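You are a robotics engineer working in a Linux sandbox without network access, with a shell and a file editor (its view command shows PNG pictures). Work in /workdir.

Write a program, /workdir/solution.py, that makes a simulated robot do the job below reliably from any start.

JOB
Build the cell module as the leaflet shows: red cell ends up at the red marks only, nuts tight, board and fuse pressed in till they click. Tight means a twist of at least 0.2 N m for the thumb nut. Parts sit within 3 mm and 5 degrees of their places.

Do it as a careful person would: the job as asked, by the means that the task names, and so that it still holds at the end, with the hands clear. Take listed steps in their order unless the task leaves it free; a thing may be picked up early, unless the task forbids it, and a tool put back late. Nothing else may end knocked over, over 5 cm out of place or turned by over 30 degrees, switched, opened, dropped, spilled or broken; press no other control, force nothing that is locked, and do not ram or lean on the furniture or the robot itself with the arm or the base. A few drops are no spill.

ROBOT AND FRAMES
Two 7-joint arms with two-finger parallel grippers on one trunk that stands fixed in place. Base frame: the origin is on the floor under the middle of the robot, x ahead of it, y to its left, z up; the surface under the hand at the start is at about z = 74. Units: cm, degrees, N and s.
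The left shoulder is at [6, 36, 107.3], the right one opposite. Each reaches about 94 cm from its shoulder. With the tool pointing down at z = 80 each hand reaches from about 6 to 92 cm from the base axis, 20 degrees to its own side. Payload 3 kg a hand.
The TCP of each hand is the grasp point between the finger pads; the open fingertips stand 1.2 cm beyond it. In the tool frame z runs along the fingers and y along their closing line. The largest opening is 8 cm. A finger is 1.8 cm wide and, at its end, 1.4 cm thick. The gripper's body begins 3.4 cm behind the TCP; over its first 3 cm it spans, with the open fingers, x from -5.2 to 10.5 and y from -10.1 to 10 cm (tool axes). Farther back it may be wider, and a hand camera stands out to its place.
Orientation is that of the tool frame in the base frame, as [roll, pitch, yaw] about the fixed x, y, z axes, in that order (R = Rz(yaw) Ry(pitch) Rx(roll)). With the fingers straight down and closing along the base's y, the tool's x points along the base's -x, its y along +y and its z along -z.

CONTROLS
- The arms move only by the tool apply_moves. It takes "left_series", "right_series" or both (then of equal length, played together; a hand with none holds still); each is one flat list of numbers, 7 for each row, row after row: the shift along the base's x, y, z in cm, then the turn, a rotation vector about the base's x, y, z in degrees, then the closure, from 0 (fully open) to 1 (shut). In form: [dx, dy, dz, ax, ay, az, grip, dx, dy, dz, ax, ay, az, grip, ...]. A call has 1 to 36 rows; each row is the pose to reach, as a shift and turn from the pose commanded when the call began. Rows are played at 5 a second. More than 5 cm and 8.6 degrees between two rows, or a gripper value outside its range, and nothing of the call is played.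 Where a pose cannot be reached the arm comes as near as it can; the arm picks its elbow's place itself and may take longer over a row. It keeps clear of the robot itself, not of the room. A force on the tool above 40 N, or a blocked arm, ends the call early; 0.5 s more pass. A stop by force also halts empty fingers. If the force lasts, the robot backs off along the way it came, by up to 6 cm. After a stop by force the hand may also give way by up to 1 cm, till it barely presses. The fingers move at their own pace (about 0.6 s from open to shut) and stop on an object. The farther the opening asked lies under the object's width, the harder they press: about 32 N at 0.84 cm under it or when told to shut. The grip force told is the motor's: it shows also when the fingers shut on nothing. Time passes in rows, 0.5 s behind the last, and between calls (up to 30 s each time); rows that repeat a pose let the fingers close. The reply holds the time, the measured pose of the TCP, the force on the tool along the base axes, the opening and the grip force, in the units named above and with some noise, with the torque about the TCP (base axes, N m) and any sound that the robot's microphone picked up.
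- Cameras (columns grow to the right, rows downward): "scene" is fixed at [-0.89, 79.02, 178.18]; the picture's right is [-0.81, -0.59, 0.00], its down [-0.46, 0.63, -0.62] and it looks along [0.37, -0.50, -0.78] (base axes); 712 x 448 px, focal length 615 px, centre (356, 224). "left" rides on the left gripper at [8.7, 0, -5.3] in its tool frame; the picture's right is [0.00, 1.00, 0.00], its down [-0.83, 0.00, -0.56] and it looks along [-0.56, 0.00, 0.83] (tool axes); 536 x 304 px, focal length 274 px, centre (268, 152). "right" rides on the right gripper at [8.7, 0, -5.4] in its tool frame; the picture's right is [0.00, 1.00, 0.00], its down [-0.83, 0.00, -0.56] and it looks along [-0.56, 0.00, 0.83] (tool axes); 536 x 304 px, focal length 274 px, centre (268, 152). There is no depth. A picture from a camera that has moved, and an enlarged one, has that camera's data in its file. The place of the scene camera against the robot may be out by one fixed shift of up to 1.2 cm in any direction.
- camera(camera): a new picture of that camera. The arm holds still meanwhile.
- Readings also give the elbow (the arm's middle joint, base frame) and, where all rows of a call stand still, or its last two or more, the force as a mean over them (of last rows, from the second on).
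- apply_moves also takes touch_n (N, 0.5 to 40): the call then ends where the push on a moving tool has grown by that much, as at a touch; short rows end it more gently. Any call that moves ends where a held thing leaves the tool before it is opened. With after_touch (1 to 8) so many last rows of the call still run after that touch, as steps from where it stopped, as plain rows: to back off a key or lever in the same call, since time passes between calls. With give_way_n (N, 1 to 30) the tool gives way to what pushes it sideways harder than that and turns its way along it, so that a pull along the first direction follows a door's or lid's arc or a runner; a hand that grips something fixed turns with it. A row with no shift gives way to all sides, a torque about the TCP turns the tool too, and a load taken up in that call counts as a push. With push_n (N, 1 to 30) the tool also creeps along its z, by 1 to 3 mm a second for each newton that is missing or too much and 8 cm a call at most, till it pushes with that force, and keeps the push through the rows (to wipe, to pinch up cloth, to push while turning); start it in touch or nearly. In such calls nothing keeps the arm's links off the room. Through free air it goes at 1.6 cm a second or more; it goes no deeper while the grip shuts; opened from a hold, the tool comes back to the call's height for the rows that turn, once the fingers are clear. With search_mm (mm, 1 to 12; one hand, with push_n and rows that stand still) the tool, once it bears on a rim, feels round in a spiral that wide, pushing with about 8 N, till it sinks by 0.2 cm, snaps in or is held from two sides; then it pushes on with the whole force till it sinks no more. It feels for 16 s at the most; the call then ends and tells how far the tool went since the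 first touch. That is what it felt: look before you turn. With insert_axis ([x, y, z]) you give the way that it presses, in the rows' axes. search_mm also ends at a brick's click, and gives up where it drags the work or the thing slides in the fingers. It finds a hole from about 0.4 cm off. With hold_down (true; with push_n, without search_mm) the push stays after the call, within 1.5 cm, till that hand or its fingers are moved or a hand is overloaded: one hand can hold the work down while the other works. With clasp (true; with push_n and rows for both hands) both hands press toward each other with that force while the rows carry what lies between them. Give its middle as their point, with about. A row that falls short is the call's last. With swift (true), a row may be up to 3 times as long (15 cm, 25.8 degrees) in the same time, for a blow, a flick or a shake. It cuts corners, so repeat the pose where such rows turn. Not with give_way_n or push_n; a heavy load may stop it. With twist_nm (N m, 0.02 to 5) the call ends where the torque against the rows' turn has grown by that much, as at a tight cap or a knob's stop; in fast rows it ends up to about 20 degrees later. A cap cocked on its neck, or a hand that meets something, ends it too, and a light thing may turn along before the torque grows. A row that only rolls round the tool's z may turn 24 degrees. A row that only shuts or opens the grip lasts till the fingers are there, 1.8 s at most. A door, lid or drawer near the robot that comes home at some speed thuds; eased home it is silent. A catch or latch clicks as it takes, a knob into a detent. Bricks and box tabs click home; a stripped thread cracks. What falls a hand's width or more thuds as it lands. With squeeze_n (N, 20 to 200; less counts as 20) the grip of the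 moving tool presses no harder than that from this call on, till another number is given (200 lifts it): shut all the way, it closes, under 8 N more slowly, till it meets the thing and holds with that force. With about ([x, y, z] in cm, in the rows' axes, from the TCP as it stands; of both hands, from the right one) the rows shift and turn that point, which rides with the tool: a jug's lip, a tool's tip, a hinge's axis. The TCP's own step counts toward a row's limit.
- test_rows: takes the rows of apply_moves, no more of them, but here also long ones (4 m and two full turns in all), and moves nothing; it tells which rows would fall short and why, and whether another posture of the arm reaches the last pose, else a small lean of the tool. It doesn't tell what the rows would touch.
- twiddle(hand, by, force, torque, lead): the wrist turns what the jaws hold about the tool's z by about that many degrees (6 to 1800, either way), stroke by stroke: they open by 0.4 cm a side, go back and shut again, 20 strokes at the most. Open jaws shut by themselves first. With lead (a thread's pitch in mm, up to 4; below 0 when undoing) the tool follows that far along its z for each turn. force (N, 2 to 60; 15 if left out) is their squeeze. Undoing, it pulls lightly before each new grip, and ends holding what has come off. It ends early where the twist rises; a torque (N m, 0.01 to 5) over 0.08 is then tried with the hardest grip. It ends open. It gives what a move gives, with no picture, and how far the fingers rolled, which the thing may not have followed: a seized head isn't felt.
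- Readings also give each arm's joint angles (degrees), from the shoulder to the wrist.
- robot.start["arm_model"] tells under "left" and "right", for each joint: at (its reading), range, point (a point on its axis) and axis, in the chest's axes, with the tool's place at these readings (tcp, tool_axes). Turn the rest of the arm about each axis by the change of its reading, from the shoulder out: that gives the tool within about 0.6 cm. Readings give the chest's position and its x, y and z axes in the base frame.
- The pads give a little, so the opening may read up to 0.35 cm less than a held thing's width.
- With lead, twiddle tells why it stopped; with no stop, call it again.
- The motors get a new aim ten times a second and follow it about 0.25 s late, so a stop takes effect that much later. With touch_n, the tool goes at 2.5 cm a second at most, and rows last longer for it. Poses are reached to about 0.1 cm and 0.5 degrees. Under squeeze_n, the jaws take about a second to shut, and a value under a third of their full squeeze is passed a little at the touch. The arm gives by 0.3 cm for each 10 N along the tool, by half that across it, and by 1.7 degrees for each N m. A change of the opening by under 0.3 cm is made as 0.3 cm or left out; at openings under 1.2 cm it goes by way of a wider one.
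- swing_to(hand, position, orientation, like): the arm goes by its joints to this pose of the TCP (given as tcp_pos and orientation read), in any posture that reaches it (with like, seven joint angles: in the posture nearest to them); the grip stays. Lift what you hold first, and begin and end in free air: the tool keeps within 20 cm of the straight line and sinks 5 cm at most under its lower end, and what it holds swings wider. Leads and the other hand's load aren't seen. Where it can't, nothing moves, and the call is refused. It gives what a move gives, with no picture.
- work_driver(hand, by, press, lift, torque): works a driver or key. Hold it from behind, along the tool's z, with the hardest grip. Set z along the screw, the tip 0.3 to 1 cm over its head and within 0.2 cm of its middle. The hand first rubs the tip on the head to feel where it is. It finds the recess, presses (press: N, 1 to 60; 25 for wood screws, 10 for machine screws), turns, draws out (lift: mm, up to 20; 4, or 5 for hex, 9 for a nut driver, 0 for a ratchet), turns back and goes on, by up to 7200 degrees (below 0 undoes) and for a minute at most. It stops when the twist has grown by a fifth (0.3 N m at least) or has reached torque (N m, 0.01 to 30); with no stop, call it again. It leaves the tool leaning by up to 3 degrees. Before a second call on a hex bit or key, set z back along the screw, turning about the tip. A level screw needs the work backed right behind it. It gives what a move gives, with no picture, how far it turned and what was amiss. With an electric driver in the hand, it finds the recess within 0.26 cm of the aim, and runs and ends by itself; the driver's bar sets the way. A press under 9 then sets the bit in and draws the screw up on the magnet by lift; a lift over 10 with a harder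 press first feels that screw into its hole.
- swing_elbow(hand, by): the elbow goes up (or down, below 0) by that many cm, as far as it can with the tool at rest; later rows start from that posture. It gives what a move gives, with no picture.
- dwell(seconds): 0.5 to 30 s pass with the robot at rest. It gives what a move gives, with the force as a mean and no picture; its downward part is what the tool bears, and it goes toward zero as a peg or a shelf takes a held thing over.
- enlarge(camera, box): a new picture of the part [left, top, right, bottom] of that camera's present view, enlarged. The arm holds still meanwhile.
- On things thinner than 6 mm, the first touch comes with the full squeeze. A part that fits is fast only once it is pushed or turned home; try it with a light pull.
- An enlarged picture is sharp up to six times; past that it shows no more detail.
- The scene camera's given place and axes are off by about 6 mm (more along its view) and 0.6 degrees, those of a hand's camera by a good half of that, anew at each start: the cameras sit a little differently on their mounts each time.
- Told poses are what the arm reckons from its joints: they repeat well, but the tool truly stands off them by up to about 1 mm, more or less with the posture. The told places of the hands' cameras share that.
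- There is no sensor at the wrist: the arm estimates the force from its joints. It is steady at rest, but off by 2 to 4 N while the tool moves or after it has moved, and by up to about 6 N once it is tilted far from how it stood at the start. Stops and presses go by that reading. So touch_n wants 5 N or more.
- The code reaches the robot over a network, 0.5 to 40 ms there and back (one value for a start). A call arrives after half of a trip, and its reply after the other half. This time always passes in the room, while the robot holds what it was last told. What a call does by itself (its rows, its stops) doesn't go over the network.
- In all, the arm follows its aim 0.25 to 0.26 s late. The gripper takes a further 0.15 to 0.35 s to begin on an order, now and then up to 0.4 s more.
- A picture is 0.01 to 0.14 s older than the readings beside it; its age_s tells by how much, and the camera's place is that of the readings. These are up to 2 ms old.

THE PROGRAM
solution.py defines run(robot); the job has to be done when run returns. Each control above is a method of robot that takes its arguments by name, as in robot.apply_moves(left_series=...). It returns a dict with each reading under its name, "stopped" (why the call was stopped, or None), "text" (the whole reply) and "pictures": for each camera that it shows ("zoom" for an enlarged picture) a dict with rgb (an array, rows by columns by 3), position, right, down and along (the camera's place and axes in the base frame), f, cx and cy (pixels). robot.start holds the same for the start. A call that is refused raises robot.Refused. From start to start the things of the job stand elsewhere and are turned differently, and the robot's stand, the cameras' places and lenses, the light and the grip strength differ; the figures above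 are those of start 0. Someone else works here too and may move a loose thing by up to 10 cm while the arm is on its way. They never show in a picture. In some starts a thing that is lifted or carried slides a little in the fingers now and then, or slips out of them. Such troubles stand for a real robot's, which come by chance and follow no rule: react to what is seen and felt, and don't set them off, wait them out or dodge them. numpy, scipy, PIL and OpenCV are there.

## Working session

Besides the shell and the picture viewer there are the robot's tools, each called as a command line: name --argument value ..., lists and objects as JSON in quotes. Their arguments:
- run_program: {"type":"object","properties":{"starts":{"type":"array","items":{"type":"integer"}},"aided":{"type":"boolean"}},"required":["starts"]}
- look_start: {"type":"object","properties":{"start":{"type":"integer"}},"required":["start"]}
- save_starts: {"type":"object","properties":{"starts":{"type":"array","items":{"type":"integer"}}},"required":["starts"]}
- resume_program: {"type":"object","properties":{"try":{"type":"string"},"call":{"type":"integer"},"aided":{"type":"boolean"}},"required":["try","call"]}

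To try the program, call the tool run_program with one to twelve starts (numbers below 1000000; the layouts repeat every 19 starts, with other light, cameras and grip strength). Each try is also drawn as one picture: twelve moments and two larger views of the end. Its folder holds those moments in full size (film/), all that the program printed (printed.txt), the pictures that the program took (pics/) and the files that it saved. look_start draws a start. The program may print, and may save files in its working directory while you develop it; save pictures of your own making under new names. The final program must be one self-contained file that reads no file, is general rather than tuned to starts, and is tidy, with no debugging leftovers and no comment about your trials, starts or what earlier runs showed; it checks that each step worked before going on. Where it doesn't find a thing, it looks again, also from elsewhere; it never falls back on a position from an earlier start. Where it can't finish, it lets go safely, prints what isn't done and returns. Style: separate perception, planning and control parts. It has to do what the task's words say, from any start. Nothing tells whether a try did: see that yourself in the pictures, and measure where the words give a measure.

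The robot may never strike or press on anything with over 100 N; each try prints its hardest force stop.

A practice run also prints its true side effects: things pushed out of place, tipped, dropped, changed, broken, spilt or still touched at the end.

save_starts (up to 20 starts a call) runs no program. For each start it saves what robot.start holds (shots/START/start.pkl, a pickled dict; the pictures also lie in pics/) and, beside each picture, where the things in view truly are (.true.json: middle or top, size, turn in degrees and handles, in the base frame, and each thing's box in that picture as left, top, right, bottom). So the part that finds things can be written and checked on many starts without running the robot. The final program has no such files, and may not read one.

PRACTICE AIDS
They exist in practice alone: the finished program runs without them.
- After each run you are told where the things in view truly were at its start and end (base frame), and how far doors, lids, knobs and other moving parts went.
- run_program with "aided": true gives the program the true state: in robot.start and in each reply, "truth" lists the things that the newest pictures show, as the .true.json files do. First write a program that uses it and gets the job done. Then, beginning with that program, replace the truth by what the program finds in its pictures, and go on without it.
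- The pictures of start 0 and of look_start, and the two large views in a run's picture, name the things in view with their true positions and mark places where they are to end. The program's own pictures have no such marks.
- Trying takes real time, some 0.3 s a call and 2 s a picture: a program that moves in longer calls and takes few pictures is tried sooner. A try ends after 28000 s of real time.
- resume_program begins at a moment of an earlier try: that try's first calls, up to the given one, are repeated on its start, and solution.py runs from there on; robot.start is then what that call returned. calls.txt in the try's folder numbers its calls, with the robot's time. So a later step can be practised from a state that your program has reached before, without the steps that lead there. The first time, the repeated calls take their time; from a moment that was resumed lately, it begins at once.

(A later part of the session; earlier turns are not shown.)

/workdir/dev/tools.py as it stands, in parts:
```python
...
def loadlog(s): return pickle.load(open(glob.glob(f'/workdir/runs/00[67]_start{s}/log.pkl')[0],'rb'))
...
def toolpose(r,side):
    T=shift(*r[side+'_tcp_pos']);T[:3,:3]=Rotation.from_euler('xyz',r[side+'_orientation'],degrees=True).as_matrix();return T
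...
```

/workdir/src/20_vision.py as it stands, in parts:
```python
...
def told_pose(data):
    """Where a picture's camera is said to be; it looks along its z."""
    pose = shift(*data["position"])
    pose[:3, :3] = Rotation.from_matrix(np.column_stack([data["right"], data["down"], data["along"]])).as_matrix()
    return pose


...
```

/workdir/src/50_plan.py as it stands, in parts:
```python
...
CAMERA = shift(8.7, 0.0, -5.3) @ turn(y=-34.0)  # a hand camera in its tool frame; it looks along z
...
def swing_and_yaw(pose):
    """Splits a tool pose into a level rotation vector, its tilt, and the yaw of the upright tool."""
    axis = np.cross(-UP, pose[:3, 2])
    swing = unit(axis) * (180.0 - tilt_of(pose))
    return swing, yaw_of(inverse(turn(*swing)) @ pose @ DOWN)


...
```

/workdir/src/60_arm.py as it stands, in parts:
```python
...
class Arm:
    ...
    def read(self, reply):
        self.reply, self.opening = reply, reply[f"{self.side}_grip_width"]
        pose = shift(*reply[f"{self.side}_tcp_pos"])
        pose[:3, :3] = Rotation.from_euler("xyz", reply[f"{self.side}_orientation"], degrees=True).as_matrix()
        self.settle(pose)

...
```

```bash
cd /workdir; cat > /tmp/t.py <<'EOF'
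exec(open('/workdir/dev/tools.py').read())
for s in (0,1,4,9,13):
  log,_=loadlog(s)
  for sd in('left','right'):
    D=[(toolpose(r,sd),told_pose(c)) for t,side,c,r in log if side==sd]
    A=np.vstack([np.hstack([T[:3,:3],np.eye(3)]) for T,C in D]);y=np.concatenate([C[:3,3]-T[:3,3]-T[:3,:3]@CAMERA[:3,3] for T,C in D])
    x=np.linalg.solve(A.T@A+1e-4*np.eye(6),A.T@y);x0=np.linalg.lstsq(A[:,:3],y,rcond=None)[0];x1=np.linalg.lstsq(A[:,3:],y,rcond=None)[0]
    print(s,sd,len(D),'yaws',np.ptp([swing_and_yaw(T)[1] for T,C in D]).round(),'c',x[:3],'b',x[3:],'rms %.3f'%(y-A@x).std(),'tool only %.3f'%(y-A[:,:3]@x0).std(),'base only %.3f'%(y-A[:,3:]@x1).std())
EOF
python3 /tmp/t.py
```

```text
0 left 7 yaws 125.0 c [-0.034 -0.002 -0.067] b [-0.122  0.113  0.049] rms 0.011 tool only 0.057 base only 0.020
0 right 7 yaws 125.0 c [-0.051 -0.011 -0.001] b [0.096 0.042 0.034] rms 0.012 tool only 0.034 base only 0.021
1 left 7 yaws 125.0 c [-0.034  0.008 -0.086] b [-0.158 -0.033  0.041] rms 0.014 tool only 0.052 base only 0.024
1 right 7 yaws 125.0 c [-0.011 -0.002 -0.131] b [ 0.047  0.085 -0.11 ] rms 0.017 tool only 0.037 base only 0.025
4 left 7 yaws 125.0 c [-0.032 -0.001 -0.074] b [ 0.145 -0.057  0.037] rms 0.011 tool only 0.052 base only 0.021
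4 right 7 yaws 125.0 c [-0.022  0.013 -0.041] b [-0.046 -0.071 -0.026] rms 0.012 tool only 0.027 base only 0.016
9 left 7 yaws 125.0 c [-0.028 -0.01  -0.133] b [-0.183  0.051 -0.013] rms 0.009 tool only 0.062 base only 0.024
9 right 7 yaws 126.0 c [-0.033  0.001 -0.063] b [ 0.075  0.09  -0.038] rms 0.017 tool only 0.040 base only 0.024
13 left 7 yaws 125.0 c [-0.065  0.006 -0.032] b [-0.079  0.169  0.097] rms 0.013 tool only 0.064 base only 0.027
13 right 7 yaws 125.0 c [-0.051 -0.001 -0.038] b [ 0.107 -0.018 -0.017] rms 0.016 tool only 0.039 base only 0.025
```

```bash
cd /workdir; ls; wc -l src/*.py; cat src/00_head.py
```

```text
__pycache__
dev
pics
runs
shots
solution.py
src
start0
v
   96 src/00_head.py
  120 src/10_shapes.py
  162 src/12_parts.py
  256 src/20_vision.py
  203 src/30_survey.py
   83 src/40_scene.py
  405 src/50_plan.py
  127 src/60_arm.py
  234 src/70_job.py
 1686 total
"""Builds the battery cell module that the leaflet shows.

The file has five parts: geometry, part models, perception, planning and control, and the job.
Lengths are in cm, angles in degrees and forces in N. A pose is a 4 x 4 matrix in the base frame.
"""
import functools
import itertools
from collections import namedtuple

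import cv2
import numpy as np
from scipy.linalg import block_diag
from scipy.ndimage import maximum_filter
from scipy.spatial import cKDTree
from scipy.spatial.transform import Rotation

# ======================================================================================
# Geometry
# ======================================================================================

TABLE_Z = 74.0
UP = np.array([0.0, 0.0, 1.0])


def shift(x=0.0, y=0.0, z=0.0):
    pose = np.eye(4)
    pose[:3, 3] = x, y, z
    return pose


def turn(x=0.0, y=0.0, z=0.0):
    """The pose of a rotation vector."""
    pose = np.eye(4)
    pose[:3, :3] = Rotation.from_rotvec([x, y, z], degrees=True).as_matrix()
    return pose


def flat_pose(x, y, yaw, z=TABLE_Z):
    return shift(x, y, z) @ turn(z=yaw)


def inverse(pose):
    result = np.eye(4)
    result[:3, :3] = pose[:3, :3].T
    result[:3, 3] = -pose[:3, :3].T @ pose[:3, 3]
    return result


def apply(pose, points):
    return np.asarray(points, float) @ pose[:3, :3].T + pose[:3, 3]


def rotation_between(start, end):
    """The rotation vector, in base axes, that takes one pose's axes to another's."""
    return Rotation.from_matrix(end[:3, :3] @ start[:3, :3].T).as_rotvec(degrees=True)


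def aligning(start, end):
    """The least turn that takes one direction to another."""
    axis = np.cross(unit(start), unit(end))
    return turn(*unit(axis) * np.degrees(np.arctan2(length(axis), unit(start) @ unit(end))))


def heading(vector):
    return float(np.degrees(np.arctan2(vector[1], vector[0])))


def yaw_of(pose):
    return heading(pose[:3, 0])


def tilt_of(pose):
    return float(np.degrees(np.arccos(np.clip(pose[2, 2], -1, 1))))


def wrap(angle):
    return (angle + 180.0) % 360.0 - 180.0


def length(vector):
    return float(np.linalg.norm(vector))


def unit(vectors):
    return np.asarray(vectors) / np.maximum(np.linalg.norm(vectors, axis=-1, keepdims=True), 1e-9)


def raised(pose, height):
    return shift(z=height) @ pose


def tool_pose(point, yaw=0.0, lean=0.0):
    """A pose of the TCP. At yaw 0 the hand camera is on the robot's side of the fingers;
    a positive lean lifts the camera, so that it looks down more steeply."""
    return shift(*point) @ turn(z=yaw) @ turn(y=lean) @ turn(y=180)
```

```bash
cd /workdir; cat src/10_shapes.py src/12_parts.py
```

```text
# ======================================================================================
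# Part models
# ======================================================================================

# Colour in even light, and how far its log brightness and its hue may stray.
PAINTS = {
    "table": ((102, 135, 162), 0.55, 0.11), "plate": ((95, 95, 100), 0.45, 0.11),
    "black": ((52, 53, 55), 0.45, 0.12), "wall": ((50, 51, 54), 0.45, 0.14), "hole": ((35, 36, 38), 0.50, 0.20),
    "red": ((172, 52, 52), 0.50, 0.32), "green": ((66, 130, 88), 0.50, 0.19), "pcb": ((35, 80, 52), 0.50, 0.20),
    "silver": ((175, 173, 171), 0.55, 0.14), "steel": ((125, 130, 136), 0.70, 0.14), "fins": ((89, 90, 93), 0.45, 0.11),
    "yellow": ((198, 150, 40), 0.50, 0.32), "brass": ((168, 124, 36), 0.60, 0.32),
    "orange": ((205, 105, 56), 0.40, 0.20), "copper": ((200, 118, 72), 0.50, 0.22), "blue": ((56, 94, 160), 0.40, 0.15),
    "white": ((192, 189, 185), 0.30, 0.10), "tray": ((130, 128, 126), 0.40, 0.10), "rim": ((140, 139, 137), 0.50, 0.10),
    "paper": ((205, 200, 194), 0.45, 0.12), "unknown": ((100, 100, 100), 9.0, 9.0),
}
PAINT_INDEX = {name: index for index, name in enumerate(PAINTS)}
PAINT_RGB = np.array([paint[0] for paint in PAINTS.values()], float)
PAINT_SPREAD = np.array([(brightness, hue, hue) for _, brightness, hue in PAINTS.values()], np.float32)
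VAGUE = np.isin(list(PAINTS), ["wall", "steel", "rim", "unknown"])  # only strong hues show an edge beside these
FILM = 0.004

Prism = namedtuple("Prism", "outline low high paint pose sharp", defaults=[True])


def box(x0, x1, y0, y1, low, high, paint, corner=0.0, pose=None):
    """A block; its upright edges may be rounded."""
    corners = [(x1, y1), (x0, y1), (x0, y0), (x1, y0)]
    outline = corners
    if corner:
        outline = []
        for quarter, (x, y) in enumerate(corners):
            angles = np.radians(90 * quarter + np.linspace(0, 90, 4))
            middle = np.array([x, y]) - corner * np.sign([np.cos(angles[1]), np.sin(angles[1])])
            outline += list(middle + corner * np.column_stack([np.cos(angles), np.sin(angles)]))
    return Prism(np.array(outline, float), low, high, paint, np.eye(4) if pose is None else pose)


def disc(x, y, radius, low, high, paint):
    sides = 24 if radius > 0.8 else 16
    angles = np.arange(sides) * 2 * np.pi / sides
    radius = radius * 3 / (1 + 2 * np.cos(np.pi / sides))
    return Prism(np.column_stack([x + radius * np.cos(angles), y + radius * np.sin(angles)]), low, high, paint, np.eye(4))


def blunt(*prisms):
    """Prisms that hide what lies behind them, but whose own edges are too faint to fit to."""
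    return [prism._replace(sharp=False) for prism in prisms]


def strung(start, end, spacing):
    count = max(1, round(length(end - start) / spacing))
    return start + (end - start) * (np.arange(count)[:, None] + 0.5) / count


class Shape:
    """A rigid union of convex prisms, with points sampled along its edges."""

    def __init__(self, prisms, spacing=0.25):
        self.prisms = prisms
        self.paint = np.array([PAINT_INDEX[prism.paint] for prism in prisms])
        self.solid = np.array([prism.high - prism.low > 0.05 for prism in prisms])
        most = max(len(prism.outline) for prism in prisms) + 2
        self.normals = np.zeros((len(prisms), most, 3))
        self.offsets = np.full((len(prisms), most), 1e6)
        corners, edges, wire = [], [], []
        for index, prism in enumerate(prisms):
            count = len(prism.outline)
            low, high = (apply(prism.pose, np.column_stack([prism.outline, np.full(count, z)]))
                         for z in (prism.low, prism.high))
            up = prism.pose[:3, 2]
            sides = unit(np.cross(np.roll(low, -1, 0) - low, up))
            self.normals[index, :count + 2] = np.vstack([sides, up, -up])
            self.offsets[index, :count + 2] = np.append((sides * low).sum(1), [up @ high[0], -up @ low[0]])
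            corners.append(np.vstack([low, high]))
            own = [(high[i - 1], high[i], up, sides[i - 1], False) for i in range(count)]
            if self.solid[index]:
                own += [(low[i - 1], low[i], -up, sides[i - 1], False) for i in range(count)]
                own += [(low[i], high[i], sides[i - 1], sides[i], True) for i in range(count)]
                wire += [corners[-1]] + [strung(start, end, 0.7) for start, end, *_ in own]
            if prism.sharp and not VAGUE[self.paint[index]]:
                edges += own
        self.wire = np.vstack(wire)
        self.low, self.high = self.wire.min(0), self.wire.max(0)
        self.bounds = np.array(list(itertools.product(*zip(self.low, self.high))))
        self.radius = np.linalg.norm(self.wire, axis=1).max()
        self.centres = np.array([(c.min(0) + c.max(0)) / 2 for c in corners])
        self.radii = np.array([np.linalg.norm(c - m, axis=1).max() for c, m in zip(corners, self.centres)])
        self.edges = edges
        samples = [(point, unit(end - start), *faces) for start, end, *faces in edges
                   for point in strung(start, end, spacing)]
        if samples:
            self.points, self.tangents, self.face_a, self.face_b, self.upright = map(np.array, zip(*samples))

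    def cast(self, origin, rays):
        """For unit rays from one origin: distance to the first hit, its paint and its normal."""
        depth, paint, normal = np.full(len(rays), np.inf), np.zeros(len(rays), int), np.zeros((len(rays), 3))
        towards = self.centres - origin
        along = rays @ towards.T
        ray, prism = np.nonzero((towards ** 2).sum(1) - along ** 2 < self.radii ** 2)
        if not len(ray):
            return depth, paint, normal
        slope = np.einsum("pkj,pj->pk", self.normals[prism], rays[ray])
        reach = (self.offsets - self.normals @ origin)[prism] / np.where(np.abs(slope) < 1e-9, 1e-9, slope)
        entries = np.where(slope <= -1e-9, reach, -np.inf)
        enter, leave = entries.max(1), np.where(slope > -1e-9, reach, np.inf).min(1)
        hits = np.nonzero((enter < leave) & (enter > 0))[0]
        hits = hits[np.argsort(-enter[hits])]
        depth[ray[hits]] = enter[hits]
        paint[ray[hits]] = self.paint[prism[hits]]
        normal[ray[hits]] = self.normals[prism[hits], entries[hits].argmax(1)]
        return depth, paint, normal

    def clearance(self, points, most):
        """A lower bound of the nearest point's distance from the shape, up to most; negative inside it."""
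        points = points[((points > self.low - most) & (points < self.high + most)).all(1)]
        near = np.linalg.norm(points[:, None] - self.centres, axis=2) < self.radii + most
        point, prism = np.nonzero(near & self.solid)
        heights = np.einsum("pkj,pj->pk", self.normals[prism], points[point]) - self.offsets[prism]
        return heights.max(1).min(initial=most)


PITCH, ROW_Y, POCKET_FLOOR, POCKET_RIM = 2.48, 1.955, 0.6, 2.0
STUD_X, SHOULDER_Z, STUD_TOP = 10.22, 8.6, 10.8
CELL_LENGTH, CELL_RADIUS, CELL_FOOT = 7.0, 1.05, 0.68
STRIP_HEIGHT, STRIP_SKIRT, STRIP_WIDTH = 1.4, 0.4, 2.7
BAR_HEIGHT, BAR_WIDTH, BOARD_X, PAD_TOP, HOLDER_X, HOLDER_TOP = 0.8, 4.8, -2.0, 1.08, 5.62, 2.05
NUT_HEIGHT, NUT_RADIUS = 1.2, 1.3
FUSE_WIDTH, FUSE_HEIGHT, FUSE_THICKNESS, BLADE_LENGTH = 2.9, 2.0, 0.9, 1.2
TRAY_FLOOR, STAND_TOP = 0.4, 1.56

Pocket = namedtuple("Pocket", "x y red_up")
POCKETS = [Pocket((place - 3) * PITCH, y, place % 2 == 0)
           for y, count in ((-ROW_Y, 7), (ROW_Y, 6)) for place in range(count)]


def base_prisms():
    """x runs toward the end with the yellow key, and the key is on the short row's side."""
    prisms = [box(-11.61, 11.61, -4.64, 4.64, 0.0, POCKET_FLOOR, "plate", corner=1.0),
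              box(6.44, 8.48, 0.935, 2.975, POCKET_FLOOR, 2.0, "yellow", corner=0.12)]
    inner, outer = 1.14, 1.36
    for x, y, red_up in POCKETS:
        prisms += [disc(x, y, 0.62, 0.66, 0.67, "plate"),
                   disc(x, np.sign(y) * 3.95, 0.49, POCKET_FLOOR, POCKET_FLOOR + FILM, "red" if red_up else "black"),
                   box(x + inner, x + outer, y - inner, y + inner, POCKET_FLOOR, POCKET_RIM, "wall")]
        prisms += blunt(disc(x, y, 1.03, 0.64, 0.65, "red" if red_up else "wall"))
    for y, last in ((-ROW_Y, 3 * PITCH), (ROW_Y, 2 * PITCH)):
        first = -3 * PITCH
        prisms += [box(first - outer, last + outer, y - outer, y - inner, POCKET_FLOOR, POCKET_RIM, "wall"),
                   box(first - outer, last + outer, y + inner, y + outer, POCKET_FLOOR, POCKET_RIM, "wall"),
                   box(first - outer, first - inner, y - inner, y + inner, POCKET_FLOOR, POCKET_RIM, "wall")]
    for x in (-STUD_X, STUD_X):
        prisms += [disc(x, 0, 0.53, POCKET_FLOOR, SHOULDER_Z, "steel"), disc(x, 0, 0.32, SHOULDER_Z, STUD_TOP, "steel")]
    return prisms


def cell_prisms():
    """The origin is the cell's middle, and z points to its red end."""
    return [disc(0, 0, CELL_RADIUS, -3.46, 2.29, "green"), disc(0, 0, CELL_RADIUS, 2.29, 3.43, "red"),
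            disc(0, 0, 0.81, -3.5, -3.44, "silver"), *blunt(disc(0, 0, 0.5, 3.43, 3.5, "silver"))]


def strip_prisms(half, first_link, paint):
    prisms = [box(-half, half, -STRIP_WIDTH / 2, STRIP_WIDTH / 2, STRIP_SKIRT, STRIP_HEIGHT - 0.04, paint, corner=0.1),
              *blunt(box(0.05 - half, half - 0.05, -1.3, 1.3, 0.0, STRIP_SKIRT, paint))]
    for x in first_link + 2 * PITCH * np.arange(3):
        prisms.append(box(x - 1.76, x + 1.76, -0.52, 0.52, STRIP_HEIGHT - 0.04, STRIP_HEIGHT, "silver", corner=0.51))
    return prisms


def long_strip_prisms():
    """x points away from the end with the copper square."""
    square = box(-8.3, -6.6, -0.85, 0.85, STRIP_HEIGHT - 0.04, STRIP_HEIGHT, "copper")
    return strip_prisms(8.8, -1.5 * PITCH, "orange") + blunt(square)


def bar_prisms():
    """x points to the end with the fuse holder."""
    top = BAR_HEIGHT
    prisms = [box(-11.3, 11.3, -BAR_WIDTH / 2, BAR_WIDTH / 2, 0.0, top, "white", corner=0.78),
              box(-5.9, -4.95, -1.4, 1.4, top, PAD_TOP, "black"), box(0.92, 1.9, -1.4, 1.4, top, PAD_TOP, "black"),
              box(-4.95, -3.83, -1.17, 1.17, top, top + FILM, "yellow"),
              box(HOLDER_X - 0.67, HOLDER_X + 0.67, -1.78, 1.78, top, HOLDER_TOP, "black", corner=0.15),
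              box(HOLDER_X - 0.157, HOLDER_X + 0.157, -1.34, 1.34, HOLDER_TOP, HOLDER_TOP + FILM, "hole")]
    prisms += [disc(x, 0, 0.35, top, top + FILM, "hole") for x in (-STUD_X, STUD_X)]
    for along, across in itertools.product((-1, 1), repeat=2):
        for (x0, x1), (y0, y1) in (((4.26, 4.56), (0.8, 2.05)), ((3.2, 4.26), (1.75, 2.05))):
            prisms += blunt(box(*sorted(BOARD_X + along * np.array([x0, x1])), *sorted([across * y0, across * y1]),
                                top, 1.68, "white"))
    return prisms


def board_prisms():
    """x points away from the yellow connector."""
    return [box(-4.2, 4.2, -1.65, 1.65, 0.0, 0.16, "pcb"), box(-3.98, -2.86, -1.49, 1.49, 0.16, 1.08, "yellow", corner=0.08),
            box(-2.57, 4.1, -1.57, 1.57, 0.16, 1.3, "fins")]


def fuse_prisms():
    """The origin is where the blades leave the body; they point along -z."""
    return [box(-1.43, 1.43, -0.44, 0.44, 0.03, FUSE_HEIGHT - 0.03, "red", corner=0.1),
            box(0.46, 1.24, -0.04, 0.04, -BLADE_LENGTH, 0.03, "silver"),
            box(-1.24, -0.46, -0.04, 0.04, -BLADE_LENGTH, 0.03, "silver")]


def stand_prisms():
    """The slot for the fuse runs along x."""
    return [box(-2.49, 2.49, -1.97, 1.97, 0.0, 0.35, "black"),
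            box(-1.97, 1.97, 0.21, 0.88, 0.35, STAND_TOP, "black"), box(-1.97, 1.97, -0.88, -0.21, 0.35, STAND_TOP, "black")]


def nut_prisms():
    return [disc(0, 0, NUT_RADIUS - 0.02, 0.0, NUT_HEIGHT, "brass"), disc(0, 0, 0.33, NUT_HEIGHT, NUT_HEIGHT + FILM, "hole")]


def tray_prisms():
    prisms = [box(-9.74, 9.74, -8.23, 8.23, 0.0, TRAY_FLOOR, "tray", corner=0.6)]
    for x, y in itertools.product(np.arange(-7.5, 8, 5), np.arange(-6, 7, 4)):
        prisms += [box(x + a, x + b, y + c, y + d, TRAY_FLOOR, 1.5, "rim") for a, b, c, d in
                   ((-1.45, 1.45, -1.45, -1.15), (-1.45, 1.45, 1.15, 1.45), (-1.45, -1.15, -1.15, 1.15), (1.15, 1.45, -1.15, 1.15))]
    return prisms


def leaflet_prisms():
    """The origin is the middle of its foot. It leans back toward x, and the space under it counts as filled."""
    return [box(0.0, 0.3, -21.1, 21.1, 0.15, 31.5, "paper", pose=turn(y=29.5)),
            Prism(np.array([(0.3, 0.0), (16.0, 0.0), (16.0, 27.4)]), -21.0, 21.0, "unknown", turn(x=90))]


class Kind:
    """A sort of thing: its shape, how many there are, and the turns in which it can rest.

    symmetry is the smallest turn about its own z that leaves it the same; 0 stands for any turn.
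    """

    def __init__(self, name, prisms, count=1, symmetry=360, rests=(np.eye(4),), spacing=0.2):
        self.name, self.count, self.symmetry = name, count, symmetry
        self.shape = Shape(prisms, spacing)
        self.rests = [raised(rest, -apply(rest, self.shape.wire)[:, 2].min()) for rest in rests]


LEAFLET = Kind("leaflet", leaflet_prisms(), spacing=0.5)
BASE = Kind("base", base_prisms(), spacing=0.25)
TRAY = Kind("tray", tray_prisms(), symmetry=180, spacing=0.4)
BAR = Kind("clamp bar", bar_prisms())
LONG_STRIP = Kind("long strip", long_strip_prisms())
SHORT_STRIP = Kind("short strip", strip_prisms(7.55, -2 * PITCH, "blue"), symmetry=180)
CELL = Kind("cell", cell_prisms(), count=len(POCKETS), symmetry=0, rests=[np.eye(4), turn(x=180), turn(y=90)])
BOARD = Kind("board", board_prisms(), spacing=0.15)
STAND = Kind("fuse stand", stand_prisms(), symmetry=180, spacing=0.12)
FUSE = Kind("fuse", fuse_prisms(), symmetry=180, rests=[turn(x=90)], spacing=0.1)
NUT = Kind("nut", nut_prisms(), count=2, symmetry=0, spacing=0.12)


def finger_prisms(opening, margin=0.0):
    """The two fingers in the tool frame: each a pad, and a root that flares outward behind it."""
    tip, thick, half = 1.2 + margin, 1.4 + margin, 0.9 + margin
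    pad = np.array([(0.0, tip), (0.0, -0.5), (thick, -0.5), (thick, tip)])
    root = np.array([(0.0, -0.5), (0.0, -3.4), (thick + 1.2, -3.4), (thick + 1.2, -2.2), (thick, -0.5)])
    return [Prism(outline, -half, half, "unknown", turn(z=side) @ shift(x=opening / 2 - margin / 2) @ turn(x=90))
            for side in (90, -90) for outline in (pad, root)]


def pad_prisms():
    """The black pads of the wide open fingers and their white backs, as the hand's own camera sees them."""
    root = np.array([(4.96, -0.39), (5.86, -3.4), (6.6, -3.4), (6.6, -2.2), (5.4, -0.39)])
    prisms = []
    for side in (1, -1):
        inner, pad, back = (box(-1.08, 0.88, *sorted((side * y0, side * y1)), -0.39, 1.03, paint)
                            for y0, y1, paint in ((3.9, 4.4, "black"), (4.4, 4.96, "black"), (4.96, 5.4, "white")))
        prisms += [pad, *blunt(inner, back, Prism(root, -0.9, 0.88, "white", turn(z=90 * side) @ turn(x=90)))]
    return prisms


def hand_prisms(opening, margin):
    """The fingers, and with a margin the palm, its box, the camera on its stalk and the wrist."""
    blocks = [(-2.2, 2.2, 10.1, -8.0, -3.4, 1.2), (-3.2, 3.2, 9.6, -10.5, -6.4, 2.5), (-5.2, -2.2, 1.8, -10.0, -4.55, 0.0),
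              (2.2, 7.5, 1.2, -8.5, -5.8, 0.0), (-6.0, 6.0, 6.0, -28.0, -10.5, 5.0)]
    camera = np.array([(9.55, -4.7), (7.5, -6.0), (7.5, -7.8), (10.5, -7.8), (10.5, -6.2)]) + margin * np.array([0.5, 1.0])
    return finger_prisms(opening) + [Prism(camera, -2.2 - margin, 2.2 + margin, "unknown", turn(x=90))] + [
        box(x0 - margin, x1 + margin, -half - margin, half + margin, low - margin, high + margin, "unknown", corner)
        for x0, x1, half, low, high, corner in blocks]
```

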